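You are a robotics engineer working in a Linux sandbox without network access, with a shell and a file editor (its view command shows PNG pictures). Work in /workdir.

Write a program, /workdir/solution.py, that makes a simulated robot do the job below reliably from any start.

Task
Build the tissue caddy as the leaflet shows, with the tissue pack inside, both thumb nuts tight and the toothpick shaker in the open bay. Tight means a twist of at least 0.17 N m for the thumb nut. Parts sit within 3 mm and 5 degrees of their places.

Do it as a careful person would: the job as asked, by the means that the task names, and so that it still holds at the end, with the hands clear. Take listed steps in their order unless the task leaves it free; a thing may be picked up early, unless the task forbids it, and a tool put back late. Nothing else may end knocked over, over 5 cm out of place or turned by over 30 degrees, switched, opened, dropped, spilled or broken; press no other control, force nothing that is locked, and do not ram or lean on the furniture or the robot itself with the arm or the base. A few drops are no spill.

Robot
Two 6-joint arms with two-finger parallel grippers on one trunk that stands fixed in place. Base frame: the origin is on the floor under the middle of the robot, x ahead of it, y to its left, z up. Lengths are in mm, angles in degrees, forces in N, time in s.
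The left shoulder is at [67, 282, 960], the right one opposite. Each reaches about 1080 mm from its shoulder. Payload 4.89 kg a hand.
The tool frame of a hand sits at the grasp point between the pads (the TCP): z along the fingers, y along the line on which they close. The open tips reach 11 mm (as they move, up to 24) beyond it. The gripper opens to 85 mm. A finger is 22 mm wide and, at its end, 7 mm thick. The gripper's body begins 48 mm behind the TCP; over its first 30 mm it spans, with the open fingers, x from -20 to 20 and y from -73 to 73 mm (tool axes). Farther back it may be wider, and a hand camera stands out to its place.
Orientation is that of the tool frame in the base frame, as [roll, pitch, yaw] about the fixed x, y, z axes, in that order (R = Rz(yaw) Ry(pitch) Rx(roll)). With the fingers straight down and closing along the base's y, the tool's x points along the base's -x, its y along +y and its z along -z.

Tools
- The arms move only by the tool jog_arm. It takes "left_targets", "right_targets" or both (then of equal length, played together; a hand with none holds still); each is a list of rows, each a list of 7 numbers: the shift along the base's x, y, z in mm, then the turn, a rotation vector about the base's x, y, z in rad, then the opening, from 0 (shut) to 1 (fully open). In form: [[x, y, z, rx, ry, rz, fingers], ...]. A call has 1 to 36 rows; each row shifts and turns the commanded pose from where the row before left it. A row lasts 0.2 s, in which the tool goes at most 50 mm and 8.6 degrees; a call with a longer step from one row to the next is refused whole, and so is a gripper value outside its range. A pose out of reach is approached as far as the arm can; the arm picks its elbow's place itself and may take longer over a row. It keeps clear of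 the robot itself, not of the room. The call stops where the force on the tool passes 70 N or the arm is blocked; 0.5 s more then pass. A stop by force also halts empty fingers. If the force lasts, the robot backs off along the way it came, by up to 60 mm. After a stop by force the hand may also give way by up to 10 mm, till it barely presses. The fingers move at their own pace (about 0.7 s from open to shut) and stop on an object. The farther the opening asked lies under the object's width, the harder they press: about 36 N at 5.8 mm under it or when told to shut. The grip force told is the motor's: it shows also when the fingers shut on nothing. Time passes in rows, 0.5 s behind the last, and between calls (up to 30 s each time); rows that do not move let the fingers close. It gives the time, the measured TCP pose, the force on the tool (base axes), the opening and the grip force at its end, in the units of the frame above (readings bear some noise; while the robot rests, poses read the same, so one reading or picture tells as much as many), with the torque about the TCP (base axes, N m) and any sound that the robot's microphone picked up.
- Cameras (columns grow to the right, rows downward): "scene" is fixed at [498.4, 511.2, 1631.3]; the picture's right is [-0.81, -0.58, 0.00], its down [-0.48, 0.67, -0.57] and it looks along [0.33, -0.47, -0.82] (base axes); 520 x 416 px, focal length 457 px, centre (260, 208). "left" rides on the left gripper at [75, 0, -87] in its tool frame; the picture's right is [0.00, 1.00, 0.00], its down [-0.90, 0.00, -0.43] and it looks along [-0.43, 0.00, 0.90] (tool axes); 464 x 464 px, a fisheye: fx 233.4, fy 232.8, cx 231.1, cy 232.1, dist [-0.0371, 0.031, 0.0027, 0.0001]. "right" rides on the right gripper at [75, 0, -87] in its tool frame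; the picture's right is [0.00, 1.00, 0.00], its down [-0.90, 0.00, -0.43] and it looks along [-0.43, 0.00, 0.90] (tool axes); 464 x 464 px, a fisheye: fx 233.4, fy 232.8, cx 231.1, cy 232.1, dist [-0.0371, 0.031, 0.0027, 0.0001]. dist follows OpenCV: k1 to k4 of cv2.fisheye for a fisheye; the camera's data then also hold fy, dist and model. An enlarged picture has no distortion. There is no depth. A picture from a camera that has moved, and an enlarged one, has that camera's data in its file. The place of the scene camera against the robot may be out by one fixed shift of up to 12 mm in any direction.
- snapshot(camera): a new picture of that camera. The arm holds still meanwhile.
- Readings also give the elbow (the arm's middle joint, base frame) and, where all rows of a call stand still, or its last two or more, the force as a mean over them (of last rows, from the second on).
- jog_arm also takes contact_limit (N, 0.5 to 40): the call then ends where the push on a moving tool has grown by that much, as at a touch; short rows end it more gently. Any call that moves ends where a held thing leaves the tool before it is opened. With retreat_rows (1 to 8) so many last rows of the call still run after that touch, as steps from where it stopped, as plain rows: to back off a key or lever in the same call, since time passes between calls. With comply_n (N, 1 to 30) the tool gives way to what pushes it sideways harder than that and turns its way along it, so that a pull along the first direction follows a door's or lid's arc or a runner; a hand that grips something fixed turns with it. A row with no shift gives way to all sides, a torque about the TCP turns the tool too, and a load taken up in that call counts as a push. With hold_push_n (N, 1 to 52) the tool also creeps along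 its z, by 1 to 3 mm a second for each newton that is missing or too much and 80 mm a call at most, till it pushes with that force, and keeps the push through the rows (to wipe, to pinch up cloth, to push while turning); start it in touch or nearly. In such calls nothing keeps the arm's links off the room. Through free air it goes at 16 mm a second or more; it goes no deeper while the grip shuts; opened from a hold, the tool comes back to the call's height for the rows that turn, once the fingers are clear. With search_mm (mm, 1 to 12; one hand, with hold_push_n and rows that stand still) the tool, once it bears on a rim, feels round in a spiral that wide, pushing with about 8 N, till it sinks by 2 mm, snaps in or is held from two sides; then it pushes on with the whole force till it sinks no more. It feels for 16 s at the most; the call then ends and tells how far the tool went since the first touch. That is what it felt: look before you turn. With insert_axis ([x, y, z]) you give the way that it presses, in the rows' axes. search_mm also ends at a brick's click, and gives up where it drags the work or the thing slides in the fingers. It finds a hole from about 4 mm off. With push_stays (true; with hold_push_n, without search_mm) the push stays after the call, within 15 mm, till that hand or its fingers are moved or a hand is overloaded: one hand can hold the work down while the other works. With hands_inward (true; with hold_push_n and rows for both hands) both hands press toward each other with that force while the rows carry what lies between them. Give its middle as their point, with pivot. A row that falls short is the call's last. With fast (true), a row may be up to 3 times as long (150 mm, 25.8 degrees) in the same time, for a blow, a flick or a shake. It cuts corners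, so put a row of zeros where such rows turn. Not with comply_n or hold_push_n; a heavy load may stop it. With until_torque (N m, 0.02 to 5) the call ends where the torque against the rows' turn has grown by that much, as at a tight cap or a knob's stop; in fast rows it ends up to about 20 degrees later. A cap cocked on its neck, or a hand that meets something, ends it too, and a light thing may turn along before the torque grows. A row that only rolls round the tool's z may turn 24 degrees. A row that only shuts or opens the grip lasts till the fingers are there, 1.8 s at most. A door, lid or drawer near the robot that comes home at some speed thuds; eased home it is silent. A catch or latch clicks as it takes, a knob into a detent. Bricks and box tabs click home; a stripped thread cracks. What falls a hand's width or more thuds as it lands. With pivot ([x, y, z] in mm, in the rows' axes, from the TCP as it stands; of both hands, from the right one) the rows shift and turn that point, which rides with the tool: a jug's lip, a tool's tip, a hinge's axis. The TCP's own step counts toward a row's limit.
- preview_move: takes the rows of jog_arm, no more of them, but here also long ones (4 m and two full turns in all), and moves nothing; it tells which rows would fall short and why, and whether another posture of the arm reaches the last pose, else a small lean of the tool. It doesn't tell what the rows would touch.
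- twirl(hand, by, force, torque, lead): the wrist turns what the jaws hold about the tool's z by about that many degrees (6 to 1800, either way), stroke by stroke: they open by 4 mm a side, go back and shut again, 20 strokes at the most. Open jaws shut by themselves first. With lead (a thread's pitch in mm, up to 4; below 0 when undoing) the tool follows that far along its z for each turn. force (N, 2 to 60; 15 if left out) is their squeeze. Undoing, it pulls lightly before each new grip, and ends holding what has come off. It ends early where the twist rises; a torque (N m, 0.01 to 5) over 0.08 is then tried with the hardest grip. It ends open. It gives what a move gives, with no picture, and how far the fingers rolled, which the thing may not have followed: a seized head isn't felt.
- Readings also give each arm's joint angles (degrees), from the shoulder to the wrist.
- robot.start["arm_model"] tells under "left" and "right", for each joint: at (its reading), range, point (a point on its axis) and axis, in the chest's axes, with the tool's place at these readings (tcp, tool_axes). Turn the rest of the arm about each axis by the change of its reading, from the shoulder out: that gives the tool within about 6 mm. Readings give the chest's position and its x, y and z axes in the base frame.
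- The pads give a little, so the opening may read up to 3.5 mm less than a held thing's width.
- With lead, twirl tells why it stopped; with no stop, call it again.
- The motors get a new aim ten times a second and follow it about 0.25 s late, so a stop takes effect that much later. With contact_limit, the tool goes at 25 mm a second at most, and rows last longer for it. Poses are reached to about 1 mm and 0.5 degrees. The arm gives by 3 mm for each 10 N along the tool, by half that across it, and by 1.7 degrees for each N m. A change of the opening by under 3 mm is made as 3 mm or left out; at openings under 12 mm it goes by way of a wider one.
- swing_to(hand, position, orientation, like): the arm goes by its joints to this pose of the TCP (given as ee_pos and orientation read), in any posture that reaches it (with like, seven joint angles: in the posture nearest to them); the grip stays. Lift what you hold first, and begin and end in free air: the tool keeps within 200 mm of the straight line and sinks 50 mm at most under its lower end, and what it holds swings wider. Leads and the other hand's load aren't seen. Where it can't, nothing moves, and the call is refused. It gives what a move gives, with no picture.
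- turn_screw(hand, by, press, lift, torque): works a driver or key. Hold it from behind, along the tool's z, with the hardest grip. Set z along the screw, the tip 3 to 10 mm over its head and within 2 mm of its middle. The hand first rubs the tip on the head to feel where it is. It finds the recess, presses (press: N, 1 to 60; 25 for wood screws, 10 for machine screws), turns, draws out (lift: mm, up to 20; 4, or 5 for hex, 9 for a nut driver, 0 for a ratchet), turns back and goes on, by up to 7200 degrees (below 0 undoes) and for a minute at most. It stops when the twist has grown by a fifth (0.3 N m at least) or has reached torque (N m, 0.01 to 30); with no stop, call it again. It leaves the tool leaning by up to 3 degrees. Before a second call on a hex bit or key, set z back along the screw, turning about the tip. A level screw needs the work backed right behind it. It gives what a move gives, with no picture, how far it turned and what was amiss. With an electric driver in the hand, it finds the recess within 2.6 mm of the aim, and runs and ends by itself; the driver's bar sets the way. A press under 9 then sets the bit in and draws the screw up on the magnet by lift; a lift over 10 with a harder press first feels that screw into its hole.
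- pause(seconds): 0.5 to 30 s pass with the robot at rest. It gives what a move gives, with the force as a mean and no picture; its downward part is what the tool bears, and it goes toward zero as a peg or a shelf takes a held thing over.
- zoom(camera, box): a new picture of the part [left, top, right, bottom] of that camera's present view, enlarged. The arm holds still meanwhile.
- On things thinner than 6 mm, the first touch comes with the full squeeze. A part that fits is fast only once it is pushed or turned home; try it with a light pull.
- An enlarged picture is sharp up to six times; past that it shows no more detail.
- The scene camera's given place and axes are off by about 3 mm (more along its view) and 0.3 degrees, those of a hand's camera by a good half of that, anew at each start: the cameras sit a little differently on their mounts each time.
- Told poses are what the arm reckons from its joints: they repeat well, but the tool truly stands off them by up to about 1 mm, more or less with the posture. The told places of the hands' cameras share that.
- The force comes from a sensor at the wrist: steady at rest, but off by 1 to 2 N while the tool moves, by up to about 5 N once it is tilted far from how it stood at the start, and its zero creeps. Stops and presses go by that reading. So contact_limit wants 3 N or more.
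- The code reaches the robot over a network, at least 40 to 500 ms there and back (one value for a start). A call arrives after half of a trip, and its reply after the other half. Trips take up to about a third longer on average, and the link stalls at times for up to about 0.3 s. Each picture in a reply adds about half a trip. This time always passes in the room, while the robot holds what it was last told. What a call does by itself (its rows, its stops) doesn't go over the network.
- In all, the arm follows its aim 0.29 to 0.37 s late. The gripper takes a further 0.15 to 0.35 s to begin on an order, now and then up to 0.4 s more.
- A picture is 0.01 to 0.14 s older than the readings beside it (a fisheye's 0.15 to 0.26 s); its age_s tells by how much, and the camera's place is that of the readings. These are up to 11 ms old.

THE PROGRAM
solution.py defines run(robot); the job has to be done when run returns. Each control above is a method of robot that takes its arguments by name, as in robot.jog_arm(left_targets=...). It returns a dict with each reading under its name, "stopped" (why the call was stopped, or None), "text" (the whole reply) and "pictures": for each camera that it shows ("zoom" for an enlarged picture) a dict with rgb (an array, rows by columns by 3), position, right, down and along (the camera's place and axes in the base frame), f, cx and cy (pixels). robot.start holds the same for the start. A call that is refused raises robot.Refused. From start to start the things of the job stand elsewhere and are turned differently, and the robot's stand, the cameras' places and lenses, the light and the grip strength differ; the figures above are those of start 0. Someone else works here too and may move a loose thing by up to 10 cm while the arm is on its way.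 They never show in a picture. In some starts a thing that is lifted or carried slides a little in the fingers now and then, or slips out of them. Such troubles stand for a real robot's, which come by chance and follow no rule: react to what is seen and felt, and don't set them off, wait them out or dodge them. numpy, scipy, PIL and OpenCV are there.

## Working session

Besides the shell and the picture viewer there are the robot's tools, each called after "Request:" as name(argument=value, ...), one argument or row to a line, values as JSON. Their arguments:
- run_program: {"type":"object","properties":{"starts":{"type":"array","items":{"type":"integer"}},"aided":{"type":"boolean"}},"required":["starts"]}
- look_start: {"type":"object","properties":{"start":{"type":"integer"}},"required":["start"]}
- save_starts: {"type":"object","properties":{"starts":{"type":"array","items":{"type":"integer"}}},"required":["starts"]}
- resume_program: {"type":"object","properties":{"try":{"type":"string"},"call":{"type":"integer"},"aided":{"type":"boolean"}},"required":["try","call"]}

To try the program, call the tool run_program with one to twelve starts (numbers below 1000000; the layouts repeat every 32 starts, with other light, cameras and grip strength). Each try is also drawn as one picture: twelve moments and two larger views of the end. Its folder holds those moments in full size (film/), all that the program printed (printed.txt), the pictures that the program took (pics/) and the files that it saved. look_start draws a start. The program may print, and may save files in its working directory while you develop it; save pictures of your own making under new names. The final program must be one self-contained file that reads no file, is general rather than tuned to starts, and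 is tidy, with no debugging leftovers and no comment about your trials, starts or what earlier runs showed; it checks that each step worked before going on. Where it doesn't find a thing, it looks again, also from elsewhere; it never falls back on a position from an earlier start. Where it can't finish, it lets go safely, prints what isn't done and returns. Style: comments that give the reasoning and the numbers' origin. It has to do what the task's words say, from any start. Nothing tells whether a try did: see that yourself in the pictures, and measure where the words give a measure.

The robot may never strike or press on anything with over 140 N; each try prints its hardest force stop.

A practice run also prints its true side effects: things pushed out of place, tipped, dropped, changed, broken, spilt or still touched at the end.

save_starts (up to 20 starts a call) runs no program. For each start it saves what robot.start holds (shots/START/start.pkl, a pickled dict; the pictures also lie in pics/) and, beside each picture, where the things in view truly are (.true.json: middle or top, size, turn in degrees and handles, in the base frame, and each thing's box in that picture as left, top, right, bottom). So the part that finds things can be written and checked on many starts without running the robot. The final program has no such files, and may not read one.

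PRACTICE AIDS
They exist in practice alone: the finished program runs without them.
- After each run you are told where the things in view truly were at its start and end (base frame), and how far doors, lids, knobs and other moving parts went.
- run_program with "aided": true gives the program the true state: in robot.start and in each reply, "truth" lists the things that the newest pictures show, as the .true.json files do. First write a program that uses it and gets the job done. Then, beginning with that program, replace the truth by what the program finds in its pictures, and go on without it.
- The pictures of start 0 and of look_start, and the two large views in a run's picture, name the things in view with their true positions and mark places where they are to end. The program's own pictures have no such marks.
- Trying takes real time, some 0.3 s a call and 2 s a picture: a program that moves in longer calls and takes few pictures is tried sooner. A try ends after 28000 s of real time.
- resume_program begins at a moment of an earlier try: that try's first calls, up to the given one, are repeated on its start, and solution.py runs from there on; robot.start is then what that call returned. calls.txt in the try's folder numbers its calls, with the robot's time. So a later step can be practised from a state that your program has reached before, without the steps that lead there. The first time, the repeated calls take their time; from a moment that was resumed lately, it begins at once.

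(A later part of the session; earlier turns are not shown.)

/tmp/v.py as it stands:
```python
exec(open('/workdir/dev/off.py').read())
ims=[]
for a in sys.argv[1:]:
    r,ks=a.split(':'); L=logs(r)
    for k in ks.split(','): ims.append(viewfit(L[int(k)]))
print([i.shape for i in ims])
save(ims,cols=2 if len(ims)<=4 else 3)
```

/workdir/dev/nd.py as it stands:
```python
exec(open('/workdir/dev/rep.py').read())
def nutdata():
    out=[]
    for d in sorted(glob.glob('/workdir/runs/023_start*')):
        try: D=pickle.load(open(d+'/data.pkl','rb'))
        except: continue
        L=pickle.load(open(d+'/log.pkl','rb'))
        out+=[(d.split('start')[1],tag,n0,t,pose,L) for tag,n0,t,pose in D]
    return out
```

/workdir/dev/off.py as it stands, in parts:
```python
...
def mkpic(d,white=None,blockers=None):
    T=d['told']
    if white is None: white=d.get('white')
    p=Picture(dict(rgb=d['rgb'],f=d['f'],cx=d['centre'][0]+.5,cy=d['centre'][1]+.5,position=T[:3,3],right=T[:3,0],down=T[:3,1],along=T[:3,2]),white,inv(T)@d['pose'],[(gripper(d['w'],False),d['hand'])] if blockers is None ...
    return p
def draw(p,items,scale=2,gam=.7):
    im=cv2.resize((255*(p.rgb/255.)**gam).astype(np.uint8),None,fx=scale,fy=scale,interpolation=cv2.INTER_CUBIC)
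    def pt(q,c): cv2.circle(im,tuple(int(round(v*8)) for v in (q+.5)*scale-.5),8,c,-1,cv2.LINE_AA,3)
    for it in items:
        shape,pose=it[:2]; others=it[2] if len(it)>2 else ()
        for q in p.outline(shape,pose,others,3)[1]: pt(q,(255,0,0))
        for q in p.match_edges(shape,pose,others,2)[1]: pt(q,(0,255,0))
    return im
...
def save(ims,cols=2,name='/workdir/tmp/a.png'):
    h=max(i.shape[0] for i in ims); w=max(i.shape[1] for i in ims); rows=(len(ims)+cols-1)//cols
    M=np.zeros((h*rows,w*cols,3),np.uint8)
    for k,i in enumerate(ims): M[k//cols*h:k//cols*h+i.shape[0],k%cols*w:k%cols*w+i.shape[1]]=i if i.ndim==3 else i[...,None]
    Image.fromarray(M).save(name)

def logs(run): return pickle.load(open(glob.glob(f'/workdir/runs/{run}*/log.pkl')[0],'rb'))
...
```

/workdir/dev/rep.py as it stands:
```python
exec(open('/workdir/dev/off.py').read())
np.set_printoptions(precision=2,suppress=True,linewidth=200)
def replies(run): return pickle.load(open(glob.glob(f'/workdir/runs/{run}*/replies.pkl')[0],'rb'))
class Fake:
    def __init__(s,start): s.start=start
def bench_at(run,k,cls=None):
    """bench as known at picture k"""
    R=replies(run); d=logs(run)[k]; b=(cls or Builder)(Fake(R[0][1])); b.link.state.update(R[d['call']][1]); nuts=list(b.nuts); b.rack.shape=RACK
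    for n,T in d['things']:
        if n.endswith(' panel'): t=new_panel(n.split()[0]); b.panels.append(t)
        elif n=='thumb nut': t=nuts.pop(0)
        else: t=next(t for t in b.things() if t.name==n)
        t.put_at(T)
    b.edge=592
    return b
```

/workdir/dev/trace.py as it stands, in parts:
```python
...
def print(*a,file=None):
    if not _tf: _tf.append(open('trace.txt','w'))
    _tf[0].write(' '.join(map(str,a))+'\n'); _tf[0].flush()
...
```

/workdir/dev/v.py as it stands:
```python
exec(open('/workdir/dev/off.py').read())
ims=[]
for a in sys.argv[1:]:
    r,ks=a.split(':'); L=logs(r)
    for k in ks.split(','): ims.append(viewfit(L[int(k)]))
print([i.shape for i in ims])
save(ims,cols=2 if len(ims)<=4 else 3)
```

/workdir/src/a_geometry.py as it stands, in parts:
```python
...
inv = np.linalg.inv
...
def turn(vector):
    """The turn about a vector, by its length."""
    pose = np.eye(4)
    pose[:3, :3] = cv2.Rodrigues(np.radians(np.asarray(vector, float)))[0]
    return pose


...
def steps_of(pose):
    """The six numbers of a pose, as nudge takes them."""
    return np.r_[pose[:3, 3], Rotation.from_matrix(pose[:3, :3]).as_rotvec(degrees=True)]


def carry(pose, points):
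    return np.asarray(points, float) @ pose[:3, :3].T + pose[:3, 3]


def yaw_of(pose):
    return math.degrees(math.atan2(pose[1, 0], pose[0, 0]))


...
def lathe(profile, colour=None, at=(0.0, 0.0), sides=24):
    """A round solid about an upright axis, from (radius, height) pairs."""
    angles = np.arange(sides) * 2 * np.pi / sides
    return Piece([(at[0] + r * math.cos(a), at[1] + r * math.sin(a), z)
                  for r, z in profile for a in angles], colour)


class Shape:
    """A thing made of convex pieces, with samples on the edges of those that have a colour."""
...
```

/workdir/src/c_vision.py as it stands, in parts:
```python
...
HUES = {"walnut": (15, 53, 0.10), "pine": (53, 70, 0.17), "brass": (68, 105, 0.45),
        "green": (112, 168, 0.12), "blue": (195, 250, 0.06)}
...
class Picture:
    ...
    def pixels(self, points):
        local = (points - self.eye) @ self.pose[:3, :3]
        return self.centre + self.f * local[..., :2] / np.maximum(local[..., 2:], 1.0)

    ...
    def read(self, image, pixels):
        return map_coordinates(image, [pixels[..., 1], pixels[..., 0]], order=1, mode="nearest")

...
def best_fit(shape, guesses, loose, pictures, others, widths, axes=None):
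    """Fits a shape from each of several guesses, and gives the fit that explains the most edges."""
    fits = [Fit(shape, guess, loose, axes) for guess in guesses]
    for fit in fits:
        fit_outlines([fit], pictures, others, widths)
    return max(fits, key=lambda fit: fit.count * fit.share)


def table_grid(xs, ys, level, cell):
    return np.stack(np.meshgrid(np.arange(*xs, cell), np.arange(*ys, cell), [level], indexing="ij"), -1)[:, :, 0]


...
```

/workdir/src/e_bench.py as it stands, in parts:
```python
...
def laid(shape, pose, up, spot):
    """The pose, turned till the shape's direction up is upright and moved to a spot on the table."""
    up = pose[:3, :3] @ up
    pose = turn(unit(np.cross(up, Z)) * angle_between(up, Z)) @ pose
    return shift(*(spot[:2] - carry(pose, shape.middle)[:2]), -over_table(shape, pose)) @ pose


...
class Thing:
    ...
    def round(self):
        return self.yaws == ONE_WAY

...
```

View /workdir/tmp/a.png

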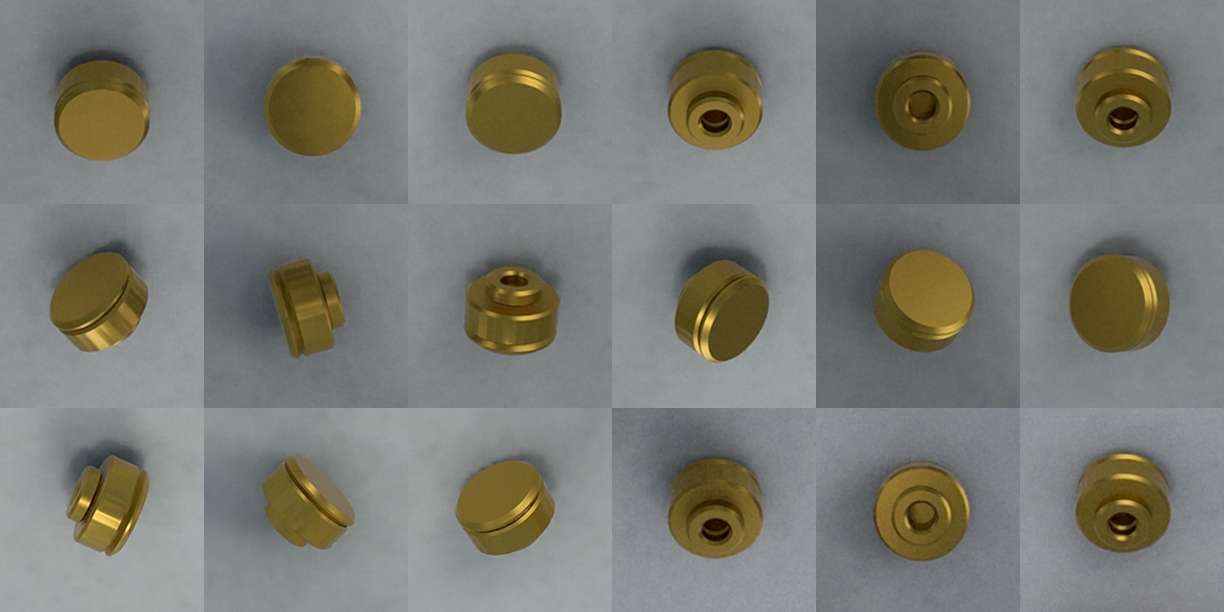

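```bash
cd /workdir && cat > tmp/t.py <<'EOF'
exec(open('/workdir/dev/nd.py').read())
HUES['dull']=(62,110,0.2)
BODY=Shape([lathe([(11,12),(11.5,12.5),(11.5,14),(10.3,15)],'dull',sides=24),lathe([(10.1,4.2),(10.8,5),(10.8,12)],'dull',sides=24),lathe([(5.4,0),(6,.6),(6,4.5)],'dull',sides=16)])
D=[e for e in nutdata() if e[1]!='grip']
def one(e):
    s,tag,n,t,pose,L=e; P=[mkpic(L[n+k]) for k in (2,3,4)]; c=np.array(t['centre'])+[1.5,-1.5,0]
    out={}; t0=time.process_time()
    for tilt in (0,44,84,180):
        G=[laid(BODY,turn(Z*a)@turn(Y*tilt),turn(Y*tilt)[2,:3],c) for a in (range(0,360,45) if 0<tilt<180 else [0])]
        f=best_fit(BODY,G,(10,10,.7,.1,.1,30),P,(),(14,6,3)); out[tilt]=f
    plain=[]
    for p in P:
        q=p.pixels(carry(out[0].pose,table_grid((-6,7),(-6,7),15,1).reshape(-1,3))); plain.append(p.read(p.logs[...,1],q).std())
    best=max(out,key=lambda k:out[k].count*out[k].share)
    return f"{s} {n} true {t['tilt']} best {best} "+' '.join(f"{k}:{f.share:.2f}" for k,f in out.items())+f" plain {np.round(plain,2)} err {(carry(out[best].pose,BODY.middle)-t['centre']).round(1)} cpu {time.process_time()-t0:.1f}"
from multiprocessing import Pool
import os; print(os.cpu_count())
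with Pool(8) as p:
    for r in p.map(one,D): print(r)
EOF
time OMP_NUM_THREADS=1 OPENBLAS_NUM_THREADS=1 python3 tmp/t.py; grep -n "locate\|best" runs/023_start3/trace.txt | sed -n 8,30p | cut -c1-200
```

```text
2
0 22 true 0 best 0 0:0.66 44:0.47 84:0.44 180:0.54 plain [0.02 0.09 0.02] err [-0.3  0.6 -0.8] cpu 1.3
0 33 true 84 best 84 0:0.36 44:0.44 84:0.52 180:0.24 plain [0.33 0.17 0.33] err [-0.4  0.8 -0.3] cpu 1.3
0 39 true 180 best 0 0:0.65 44:0.41 84:0.41 180:0.61 plain [0.59 0.31 0.59] err [-0.   1.  -3.5] cpu 1.3
0 45 true 84 best 84 0:0.40 44:0.38 84:0.60 180:0.20 plain [0.24 0.16 0.33] err [ 0.3  0.7 -0.9] cpu 1.4
0 51 true 0 best 0 0:0.68 44:0.49 84:0.42 180:0.55 plain [0.02 0.09 0.02] err [-0.   0.3 -1. ] cpu 1.3
0 62 true 0 best 0 0:0.65 44:0.50 84:0.38 180:0.51 plain [0.02 0.1  0.02] err [-0.   0.9 -0.5] cpu 1.3
0 69 true 0 best 0 0:0.73 44:0.52 84:0.39 180:0.53 plain [0.04 0.07 0.02] err [ 0.1  0.2 -0.8] cpu 1.3
0 76 true 180 best 0 0:0.61 44:0.42 84:0.34 180:0.53 plain [0.67 0.29 0.6 ] err [ 0.2  0.5 -3.3] cpu 1.3
0 82 true 180 best 0 0:0.67 44:0.43 84:0.29 180:0.65 plain [0.63 0.3  0.59] err [ 0.2  1.  -3.8] cpu 1.3
0 88 true 84 best 84 0:0.33 44:0.42 84:0.47 180:0.28 plain [0.21 0.32 0.3 ] err [ 0.3  0.4 -0.6] cpu 1.3
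11 22 true 84 best 84 0:0.47 44:0.44 84:0.52 180:0.37 plain [0.36 0.18 0.32] err [-0.2 -0.2 -0.4] cpu 1.4
11 28 true 84 best 84 0:0.39 44:0.43 84:0.53 180:0.25 plain [0.36 0.18 0.31] err [ 0.2  0.3 -0.4] cpu 1.4
11 34 true 180 best 0 0:0.68 44:0.38 84:0.31 180:0.57 plain [0.59 0.29 0.56] err [ 0.4 -0.4 -3.8] cpu 1.3
11 40 true 84 best 84 0:0.39 44:0.45 84:0.64 180:0.29 plain [0.25 0.16 0.31] err [ 0.2 -0.6 -0.8] cpu 1.3
11 46 true 0 best 0 0:0.73 44:0.47 84:0.40 180:0.59 plain [0.01 0.07 0.01] err [ 0.  -1.  -0.4] cpu 1.3
11 55 true 0 best 0 0:0.72 44:0.47 84:0.42 180:0.53 plain [0.01 0.07 0.01] err [ 0.3 -1.  -0.9] cpu 1.3
11 62 true 0 best 0 0:0.72 44:0.47 84:0.37 180:0.66 plain [0.03 0.04 0.02] err [-0.1  1.2 -0.8] cpu 1.3
11 69 true 180 best 0 0:0.49 44:0.33 84:0.24 180:0.47 plain [0.61 0.22 0.43] err [-0.3  1.3 -3.2] cpu 1.2
11 75 true 180 best 0 0:0.66 44:0.34 84:0.34 180:0.57 plain [0.63 0.25 0.42] err [-0.6  1.5 -3.6] cpu 1.3
11 81 true 180 best 0 0:0.66 44:0.39 84:0.36 180:0.60 plain [0.64 0.24 0.54] err [ 0.2  1.4 -3.8] cpu 1.3
2 20 true 0 best 0 0:0.68 44:0.50 84:0.40 180:0.53 plain [0.02 0.06 0.01] err [-0.9 -1.1 -0.9] cpu 1.3
2 31 true 84 best 84 0:0.42 44:0.38 84:0.71 180:0.28 plain [0.26 0.23 0.26] err [-1.3 -0.  -0.7] cpu 1.3
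2 37 true 180 best 0 0:0.67 44:0.46 84:0.31 180:0.52 plain [0.67 0.27 0.6 ] err [-1.  -1.  -3.8] cpu 1.3
2 43 true 84 best 84 0:0.40 44:0.38 84:0.72 180:0.33 plain [0.26 0.22 0.26] err [-0.6 -0.1 -0.9] cpu 1.3
2 49 true 0 best 0 0:0.70 44:0.53 84:0.40 180:0.54 plain [0.02 0.06 0.01] err [-0.3 -0.4 -1.2] cpu 1.3
2 56 true 0 best 0 0:0.74 44:0.48 84:0.34 180:0.52 plain [0.02 0.06 0.01] err [-1.1 -0.8 -1. ] cpu 1.3
2 63 true 0 best 0 0:0.69 44:0.47 84:0.38 180:0.50 plain [0.02 0.08 0.01] err [-1.3 -1.1 -0.5] cpu 1.3
2 70 true 180 best 180 0:0.58 44:0.43 84:0.30 180:0.60 plain [0.7  0.27 0.6 ] err [-0.4 -0.6  0.7] cpu 1.3
2 78 true 180 best 0 0:0.69 44:0.39 84:0.32 180:0.59 plain [0.71 0.27 0.62] err [-1.  -0.6 -3.8] cpu 1.3
2 84 true 180 best 0 0:0.65 44:0.42 84:0.34 180:0.60 plain [0.68 0.27 0.61] err [-0.8 -0.7 -3.9] cpu 1.3
2 90 true 84 best 84 0:0.37 44:0.42 84:0.51 180:0.22 plain [0.4  0.21 0.21] err [-0.2 -1.3 -0.8] cpu 1.3
3 29 true 0 best 0 0:0.66 44:0.53 84:0.43 180:0.51 plain [0.02 0.08 0.01] err [ 1.  -1.7 -0.6] cpu 1.3
3 36 true 0 best 0 0:0.73 44:0.51 84:0.40 180:0.53 plain [0.02 0.08 0.01] err [ 0.3 -1.6 -0.6] cpu 1.3
3 43 true 0 best 0 0:0.77 44:0.49 84:0.43 180:0.54 plain [0.02 0.07 0.01] err [ 0.5 -1.1 -0.7] cpu 1.3
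3 50 true 84 best 84 0:0.51 44:0.50 84:0.62 180:0.39 plain [0.4  0.31 0.25] err [ 0.9 -1.1 -0.9] cpu 1.3
7 18 true 0 best 0 0:0.72 44:0.48 84:0.41 180:0.54 plain [0.02 0.1  0.01] err [-0.5  0.9  0. ] cpu 1.3
7 29 true 84 best 84 0:0.43 44:0.43 84:0.66 180:0.33 plain [0.23 0.21 0.25] err [-0.1  0.6 -0.4] cpu 1.3
7 35 true 180 best 0 0:0.66 44:0.42 84:0.34 180:0.56 plain [0.69 0.28 0.64] err [-0.3  0.5 -3.5] cpu 1.3
7 41 true 84 best 84 0:0.37 44:0.46 84:0.67 180:0.18 plain [0.22 0.22 0.27] err [-0.1  0.9 -0.4] cpu 1.3
7 47 true 0 best 0 0:0.67 44:0.47 84:0.41 180:0.53 plain [0.02 0.11 0.01] err [-0.   1.1 -0.1] cpu 1.3
7 54 true 44 best 44 0:0.45 44:0.64 84:0.42 180:0.30 plain [0.34 0.2  0.07] err [ 0.2  0.8 -0.6] cpu 1.3
7 60 true 0 best 0 0:0.74 44:0.52 84:0.40 180:0.54 plain [0.02 0.11 0.01] err [ 0.   1.  -0.5] cpu 1.3
7 67 true 0 best 0 0:0.74 44:0.49 84:0.43 180:0.50 plain [0.01 0.04 0.01] err [-0.1 -0.5 -0.8] cpu 1.3
7 74 true 180 best 0 0:0.73 44:0.43 84:0.31 180:0.58 plain [0.65 0.25 0.61] err [ 0.5 -1.  -3.9] cpu 1.3
7 80 true 180 best 0 0:0.75 44:0.42 84:0.31 180:0.63 plain [0.62 0.26 0.59] err [-0.2 -0.9 -3.6] cpu 1.3
7 86 true 180 best 0 0:0.75 44:0.36 84:0.31 180:0.63 plain [0.62 0.26 0.58] err [ 0.  -0.9 -4.2] cpu 1.3
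7 92 true 0 best 0 0:0.67 44:0.49 84:0.42 180:0.51 plain [0.01 0.03 0.06] err [-0.2 -1.2 -1.1] cpu 1.3
7 99 true 180 best 180 0:0.55 44:0.42 84:0.38 180:0.64 plain [0.64 0.24 0.6 ] err [ 0.3 -0.3  0.6] cpu 1.3
9 18 true 0 best 0 0:0.72 44:0.50 84:0.36 180:0.53 plain [0.03 0.1  0.02] err [ 1.2  1.1 -1. ] cpu 1.3
9 29 true 0 best 0 0:0.57 44:0.42 84:0.35 180:0.47 plain [0.02 0.08 0.02] err [ 1.2  0.8 -1.3] cpu 1.2
9 36 true 180 best 180 0:0.27 44:0.26 84:0.24 180:0.37 plain [0.58 0.25 0.48] err [1.1 0.6 0.4] cpu 1.2
9 42 true 0 best 0 0:0.69 44:0.49 84:0.42 180:0.51 plain [0.02 0.09 0.02] err [ 0.7  0.6 -1.7] cpu 1.2
10:      best black251 p[2, 3] 0.64 n181 d [-1.91  0.36  0.64 -0.02 -0.    0.13]
14:      best green103 p[4] 0.67 n35 d [-4.66  3.38  0.24 -0.02 -0.02  2.04]
16:      best green103 p[5] 0.51 n28 d [ 1.76  1.78  0.   -0.   -0.    1.58]
22:      best walnut273 p[6, 7] 0.86 n448 d [-1.94  0.34 -0.01 -0.01 -0.01  0.15]
25:      best green103 p[8, 9] 0.00 n0 d [-0.  0.  0.  0.  0.  0.]
26:      best green103 p[8, 9] 0.39 n54 d [20.28 -2.62  0.18  0.   -0.    3.47]
27:      best green103 p[8, 9] 0.00 n0 d [-0.  0.  0.  0.  0.  0.]
28:      best green103 p[8, 9] 0.41 n56 d [19.46 -0.29  3.66  9.02  4.79 -6.68]
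29:      locate green103 p[8, 9] ['770,129,761,178 s0.90 0.95', '770,129,761,178 s0.86 0.96', '701,131,761,-2 s0.90 0.92']
34:      best green103 p[10] 0.39 n24 d [ 0.41  0.48  0.19  0.   -0.    0.53]
38:      best walnut273 p[11, 12] 0.81 n425 d [-0.12  0.34  0.05 -0.01 -0.   -0.02]
41:      best green103 p[13, 14] 0.90 n112 d [-0.08 -0.21  1.36 -0.    0.02  0.2 ]
42:      best green103 p[13, 14] 0.27 n36 d [20.23 -1.82  0.16  0.   -0.   13.96]
43:      best green103 p[13, 14] 0.92 n117 d [-0.62  0.47  3.21 -3.51 -0.31  0.62]
44:      best green103 p[13, 14] 0.27 n36 d [20.84 10.78  9.56 22.15 -8.43  2.93]
48:      best walnut273 p[15] 0.95 n226 d [ 1.76  0.44 -0.76 -0.03 -0.01 -0.02]
50:      best walnut273 p[16] 0.81 n141 d [-0.89  0.46 -0.02 -0.    0.   -0.24]
54:      best walnut273 p[17, 18] 0.89 n475 d [ 0.92  0.86  1.31 -0.01 -0.02  0.7 ]
55:      best walnut273 p[17, 18] 0.17 n89 d [-26.31   7.2    0.16   0.     0.01  10.69]
68:      best brass36 p[27] 1.00 n28 d [ 0.86 -1.29  0.    0.   -0.    3.82]
70:      best brass31 p[28] 0.76 n19 d [ 0.9  -0.75 -0.   -0.    0.    0.12]
80:      best brass36 p[34] 1.00 n28 d [ 0.67 -2.09  0.02 -0.   -0.    0.75]
82:      best brass31 p[35] 0.90 n26 d [ 0.01 -1.33 -0.    0.    0.   -1.73]
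real	0m36.547s
user	1m9.436s
sys	0m2.340s
```

```bash
cd /workdir && cat > tmp/t.py <<'EOF'
exec(open('/workdir/dev/nd.py').read())
HUES['dull']=(62,110,0.2)
BODY=Shape([lathe([(11,12),(11.5,12.5),(11.5,14),(10.3,15)],'dull',sides=24),lathe([(10.1,4.2),(10.8,5),(10.8,12)],'dull',sides=24),lathe([(5.4,0),(6,.6),(6,4.5)],'dull',sides=16)],1.5)
D=nutdata(); ims=[]
for s,n in [('7',47),('7',35),('7',29),('2',90)]:
    e=next(e for e in D if e[0]==s and e[2]==n and e[1]!='grip'); L=e[5]; t=e[3]; tilt=t['tilt']
    P=[mkpic(L[n+k]) for k in (2,3,4)]; c=np.array(t['centre'])
    G=[laid(BODY,turn(Z*a)@turn(Y*tilt),turn(Y*tilt)[2,:3],c) for a in (range(0,360,45) if 0<tilt<180 else [0])]
    f=best_fit(BODY,G,(10,10,.7,.1,.1,30),P,(),(14,6,3))
    for p in P:
        g=best_fit(BODY,[f.pose],(3,3,.1,.01,.01,.01),[p],(),(6,3)); print(round(f.share,2),round(g.share,2),steps_of(g.pose@inv(f.pose))[:0],(g.pose-f.pose)[:3,3].round(1))
        q=p.pixels(c).astype(int)*3; im=draw(p,[(BODY,g.pose)],3); r=160
        ims.append(np.pad(im,((r,r),(r,r),(0,0)))[q[1]:q[1]+2*r,q[0]:q[0]+2*r])
save(ims,4)
EOF
python3 tmp/t.py
```

```text
0.7 0.62 [] [ 0.5 -0.8  0. ]
0.7 1.0 [] [-0.1  0.   0. ]
0.7 0.61 [] [-0.3  0.5  0. ]
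0.6 0.48 [] [-0.1 -0.5  0. ]
0.6 0.66 [] [-0.   0.2  0. ]
0.6 0.58 [] [-0.3 -0.1  0. ]
0.63 0.64 [] [ 0.2 -0.4  0. ]
0.63 0.69 [] [ 0.1  0.1 -0. ]
0.63 0.59 [] [ 0. -0.  0.]
0.47 0.46 [] [-0.3 -0.7  0. ]
0.47 0.49 [] [-0.2  0.2  0. ]
0.47 0.62 [] [ 0.5 -0.4  0. ]
```

View /workdir/tmp/a.png

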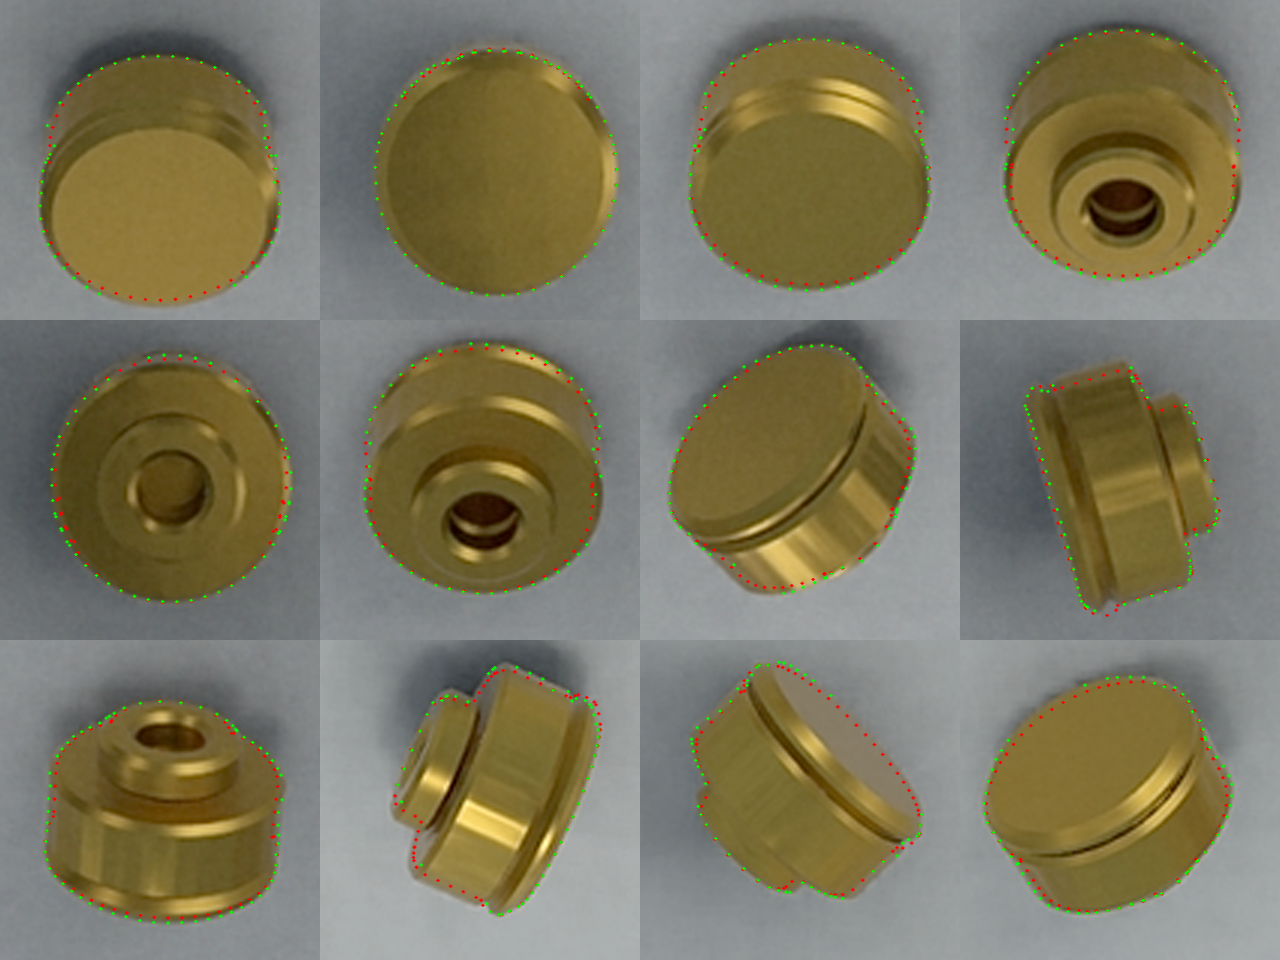

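```bash
cd /workdir && cat > tmp/t.py <<'EOF'
exec(open('/workdir/dev/nd.py').read())
HUES['dull']=(62,110,0.2)
BODY=Shape([lathe([(10.5,3.9),(11.4,4.8),(11.5,14),(10.4,15)],'dull',sides=24),lathe([(5.8,0),(6.5,.7),(6.5,4.5)],'dull',sides=16)])
D=[e for e in nutdata() if e[1]!='grip']
D=[e for k,e in enumerate(D) if e[3]['tilt'] in (44,84) or k%3==0]
def one(e):
    s,tag,n,t,pose,L=e; c=np.array(t['centre'])+[1.5,-1.5,0]; txt=f"{s} {n} true {t['tilt']}"
    for ks,widths in (((2,3,4),(14,6,3)),((0,1),(8,4,2))):
        P=[mkpic(L[n+k]) for k in ks]; out={}
        for tilt in (0,44,84,180):
            G=[laid(BODY,turn(Z*a)@turn(Y*tilt),turn(Y*tilt)[2,:3],c) for a in (range(0,360,45) if 0<tilt<180 else [0])]
            f=best_fit(BODY,G,(10,10,.7,.1,.1,30),P,(),widths); out[tilt]=f
        plain=[]
        for p in P:
            q=p.pixels(carry(out[0].pose,table_grid((-6,7),(-6,7),15,1).reshape(-1,3))); plain.append(p.read(p.logs[...,1],q).std())
        best=max(out,key=lambda k:out[k].count*out[k].share)
        txt+=f" | {best} "+' '.join(f"{f.share:.2f}" for k,f in out.items())+f" {np.round(plain,2)} az {yaw_of(out[best].pose):.0f}"
    return txt+f" f {P[0].f:.0f}"
from multiprocessing import Pool
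with Pool(2) as p:
    for r in p.map(one,D): print(r)
EOF
time OMP_NUM_THREADS=1 OPENBLAS_NUM_THREADS=1 python3 tmp/t.py; python3 dev/v.py 023_start3:8,9,10
```

```text
0 22 true 0 | 180 0.88 0.57 0.48 0.90 [0.02 0.09 0.02] az 174 | 44 0.88 0.88 0.71 0.89 [0.02 0.02] az 103 f 265
0 33 true 84 | 84 0.31 0.41 0.77 0.18 [0.33 0.17 0.32] az -112 | 84 0.86 0.99 0.97 0.71 [0.25 0.25] az -113 f 266
0 45 true 84 | 84 0.37 0.38 0.77 0.25 [0.23 0.15 0.32] az -82 | 84 0.79 0.85 0.96 0.73 [0.27 0.15] az -84 f 263
0 69 true 0 | 0 0.95 0.53 0.38 0.88 [0.04 0.07 0.02] az 6 | 44 0.91 0.94 0.82 0.88 [0.02 0.02] az 138 f 236
0 88 true 84 | 84 0.36 0.34 0.56 0.20 [0.21 0.31 0.29] az -174 | 84 0.50 0.64 0.81 0.48 [0.3  0.25] az -172 f 238
11 22 true 84 | 84 0.42 0.45 0.76 0.27 [0.36 0.19 0.31] az -122 | 84 0.71 0.87 0.92 0.61 [0.23 0.31] az -124 f 272
11 28 true 84 | 84 0.40 0.48 0.73 0.29 [0.35 0.19 0.28] az -121 | 84 0.80 0.91 0.99 0.68 [0.23 0.32] az -122 f 270
11 34 true 180 | 0 0.87 0.45 0.25 0.87 [0.58 0.29 0.56] az -14 | 180 0.75 0.65 0.63 0.96 [0.37 0.43] az 175 f 272
11 40 true 84 | 84 0.40 0.43 0.90 0.24 [0.26 0.16 0.32] az -92 | 84 0.77 0.90 1.00 0.66 [0.25 0.15] az -92 f 272
11 55 true 0 | 0 0.90 0.56 0.40 0.88 [0.01 0.06 0.01] az 5 | 44 0.89 0.88 0.69 0.91 [0.01 0.01] az 126 f 268
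11 75 true 180 | 180 0.64 0.41 0.26 0.71 [0.63 0.24 0.42] az -169 | 180 0.62 0.62 0.56 0.88 [0.31 0.36] az -170 f 230
2 31 true 84 | 84 0.46 0.42 0.96 0.32 [0.28 0.23 0.26] az -60 | 84 0.88 0.94 0.99 0.73 [0.24 0.19] az -61 f 231
2 43 true 84 | 84 0.45 0.45 0.97 0.37 [0.28 0.22 0.26] az -59 | 84 0.89 0.91 0.97 0.75 [0.22 0.18] az -59 f 228
2 49 true 0 | 0 0.95 0.57 0.40 0.88 [0.02 0.06 0.01] az -5 | 44 0.91 0.91 0.80 0.93 [0.01 0.01] az 142 f 231
2 70 true 180 | 180 0.69 0.42 0.33 0.79 [0.7  0.26 0.6 ] az -173 | 180 0.73 0.72 0.59 1.00 [0.5  0.55] az -170 f 230
2 90 true 84 | 84 0.32 0.38 0.69 0.25 [0.42 0.2  0.2 ] az 146 | 84 0.77 0.82 1.00 0.72 [0.2  0.13] az 144 f 228
3 43 true 0 | 0 0.93 0.57 0.43 0.89 [0.02 0.07 0.01] az -4 | 44 0.91 0.94 0.78 0.95 [0.01 0.02] az -130 f 230
3 50 true 84 | 84 0.46 0.58 0.84 0.38 [0.39 0.31 0.25] az 122 | 84 0.70 0.83 0.95 0.62 [0.23 0.32] az 124 f 231
7 29 true 84 | 84 0.44 0.42 0.88 0.29 [0.25 0.2  0.26] az -59 | 84 0.80 0.90 1.00 0.68 [0.21 0.21] az -60 f 231
7 41 true 84 | 84 0.39 0.45 0.76 0.25 [0.21 0.22 0.27] az -60 | 84 0.79 0.88 1.00 0.64 [0.23 0.21] az -59 f 233
7 47 true 0 | 0 0.92 0.52 0.42 0.88 [0.02 0.11 0.01] az 3 | 44 0.88 0.86 0.78 0.89 [0.02 0.01] az -104 f 233
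7 54 true 44 | 44 0.61 0.95 0.44 0.52 [0.35 0.2  0.07] az 172 | 44 0.96 0.90 0.81 0.77 [0.07 0.15] az -106 f 229
7 67 true 0 | 0 0.93 0.57 0.46 0.90 [0.01 0.04 0.01] az -6 | 44 1.00 0.93 0.74 0.96 [0.02 0.01] az 132 f 253
7 86 true 180 | 0 0.94 0.56 0.30 0.92 [0.62 0.26 0.58] az 13 | 180 0.75 0.72 0.64 0.98 [0.5  0.46] az -178 f 253
9 18 true 0 | 0 0.86 0.55 0.42 0.81 [0.03 0.1  0.02] az 9 | 44 0.95 0.88 0.73 0.95 [0.02 0.01] az -137 f 242
9 42 true 0 | 180 0.69 0.47 0.37 0.71 [0.02 0.09 0.01] az -174 | 44 0.89 0.84 0.71 0.79 [0.02 0.02] az 99 f 268
[(464, 464, 3), (464, 464, 3), (464, 464, 3)]
real	0m35.072s
user	1m3.320s
sys	0m1.070s
```

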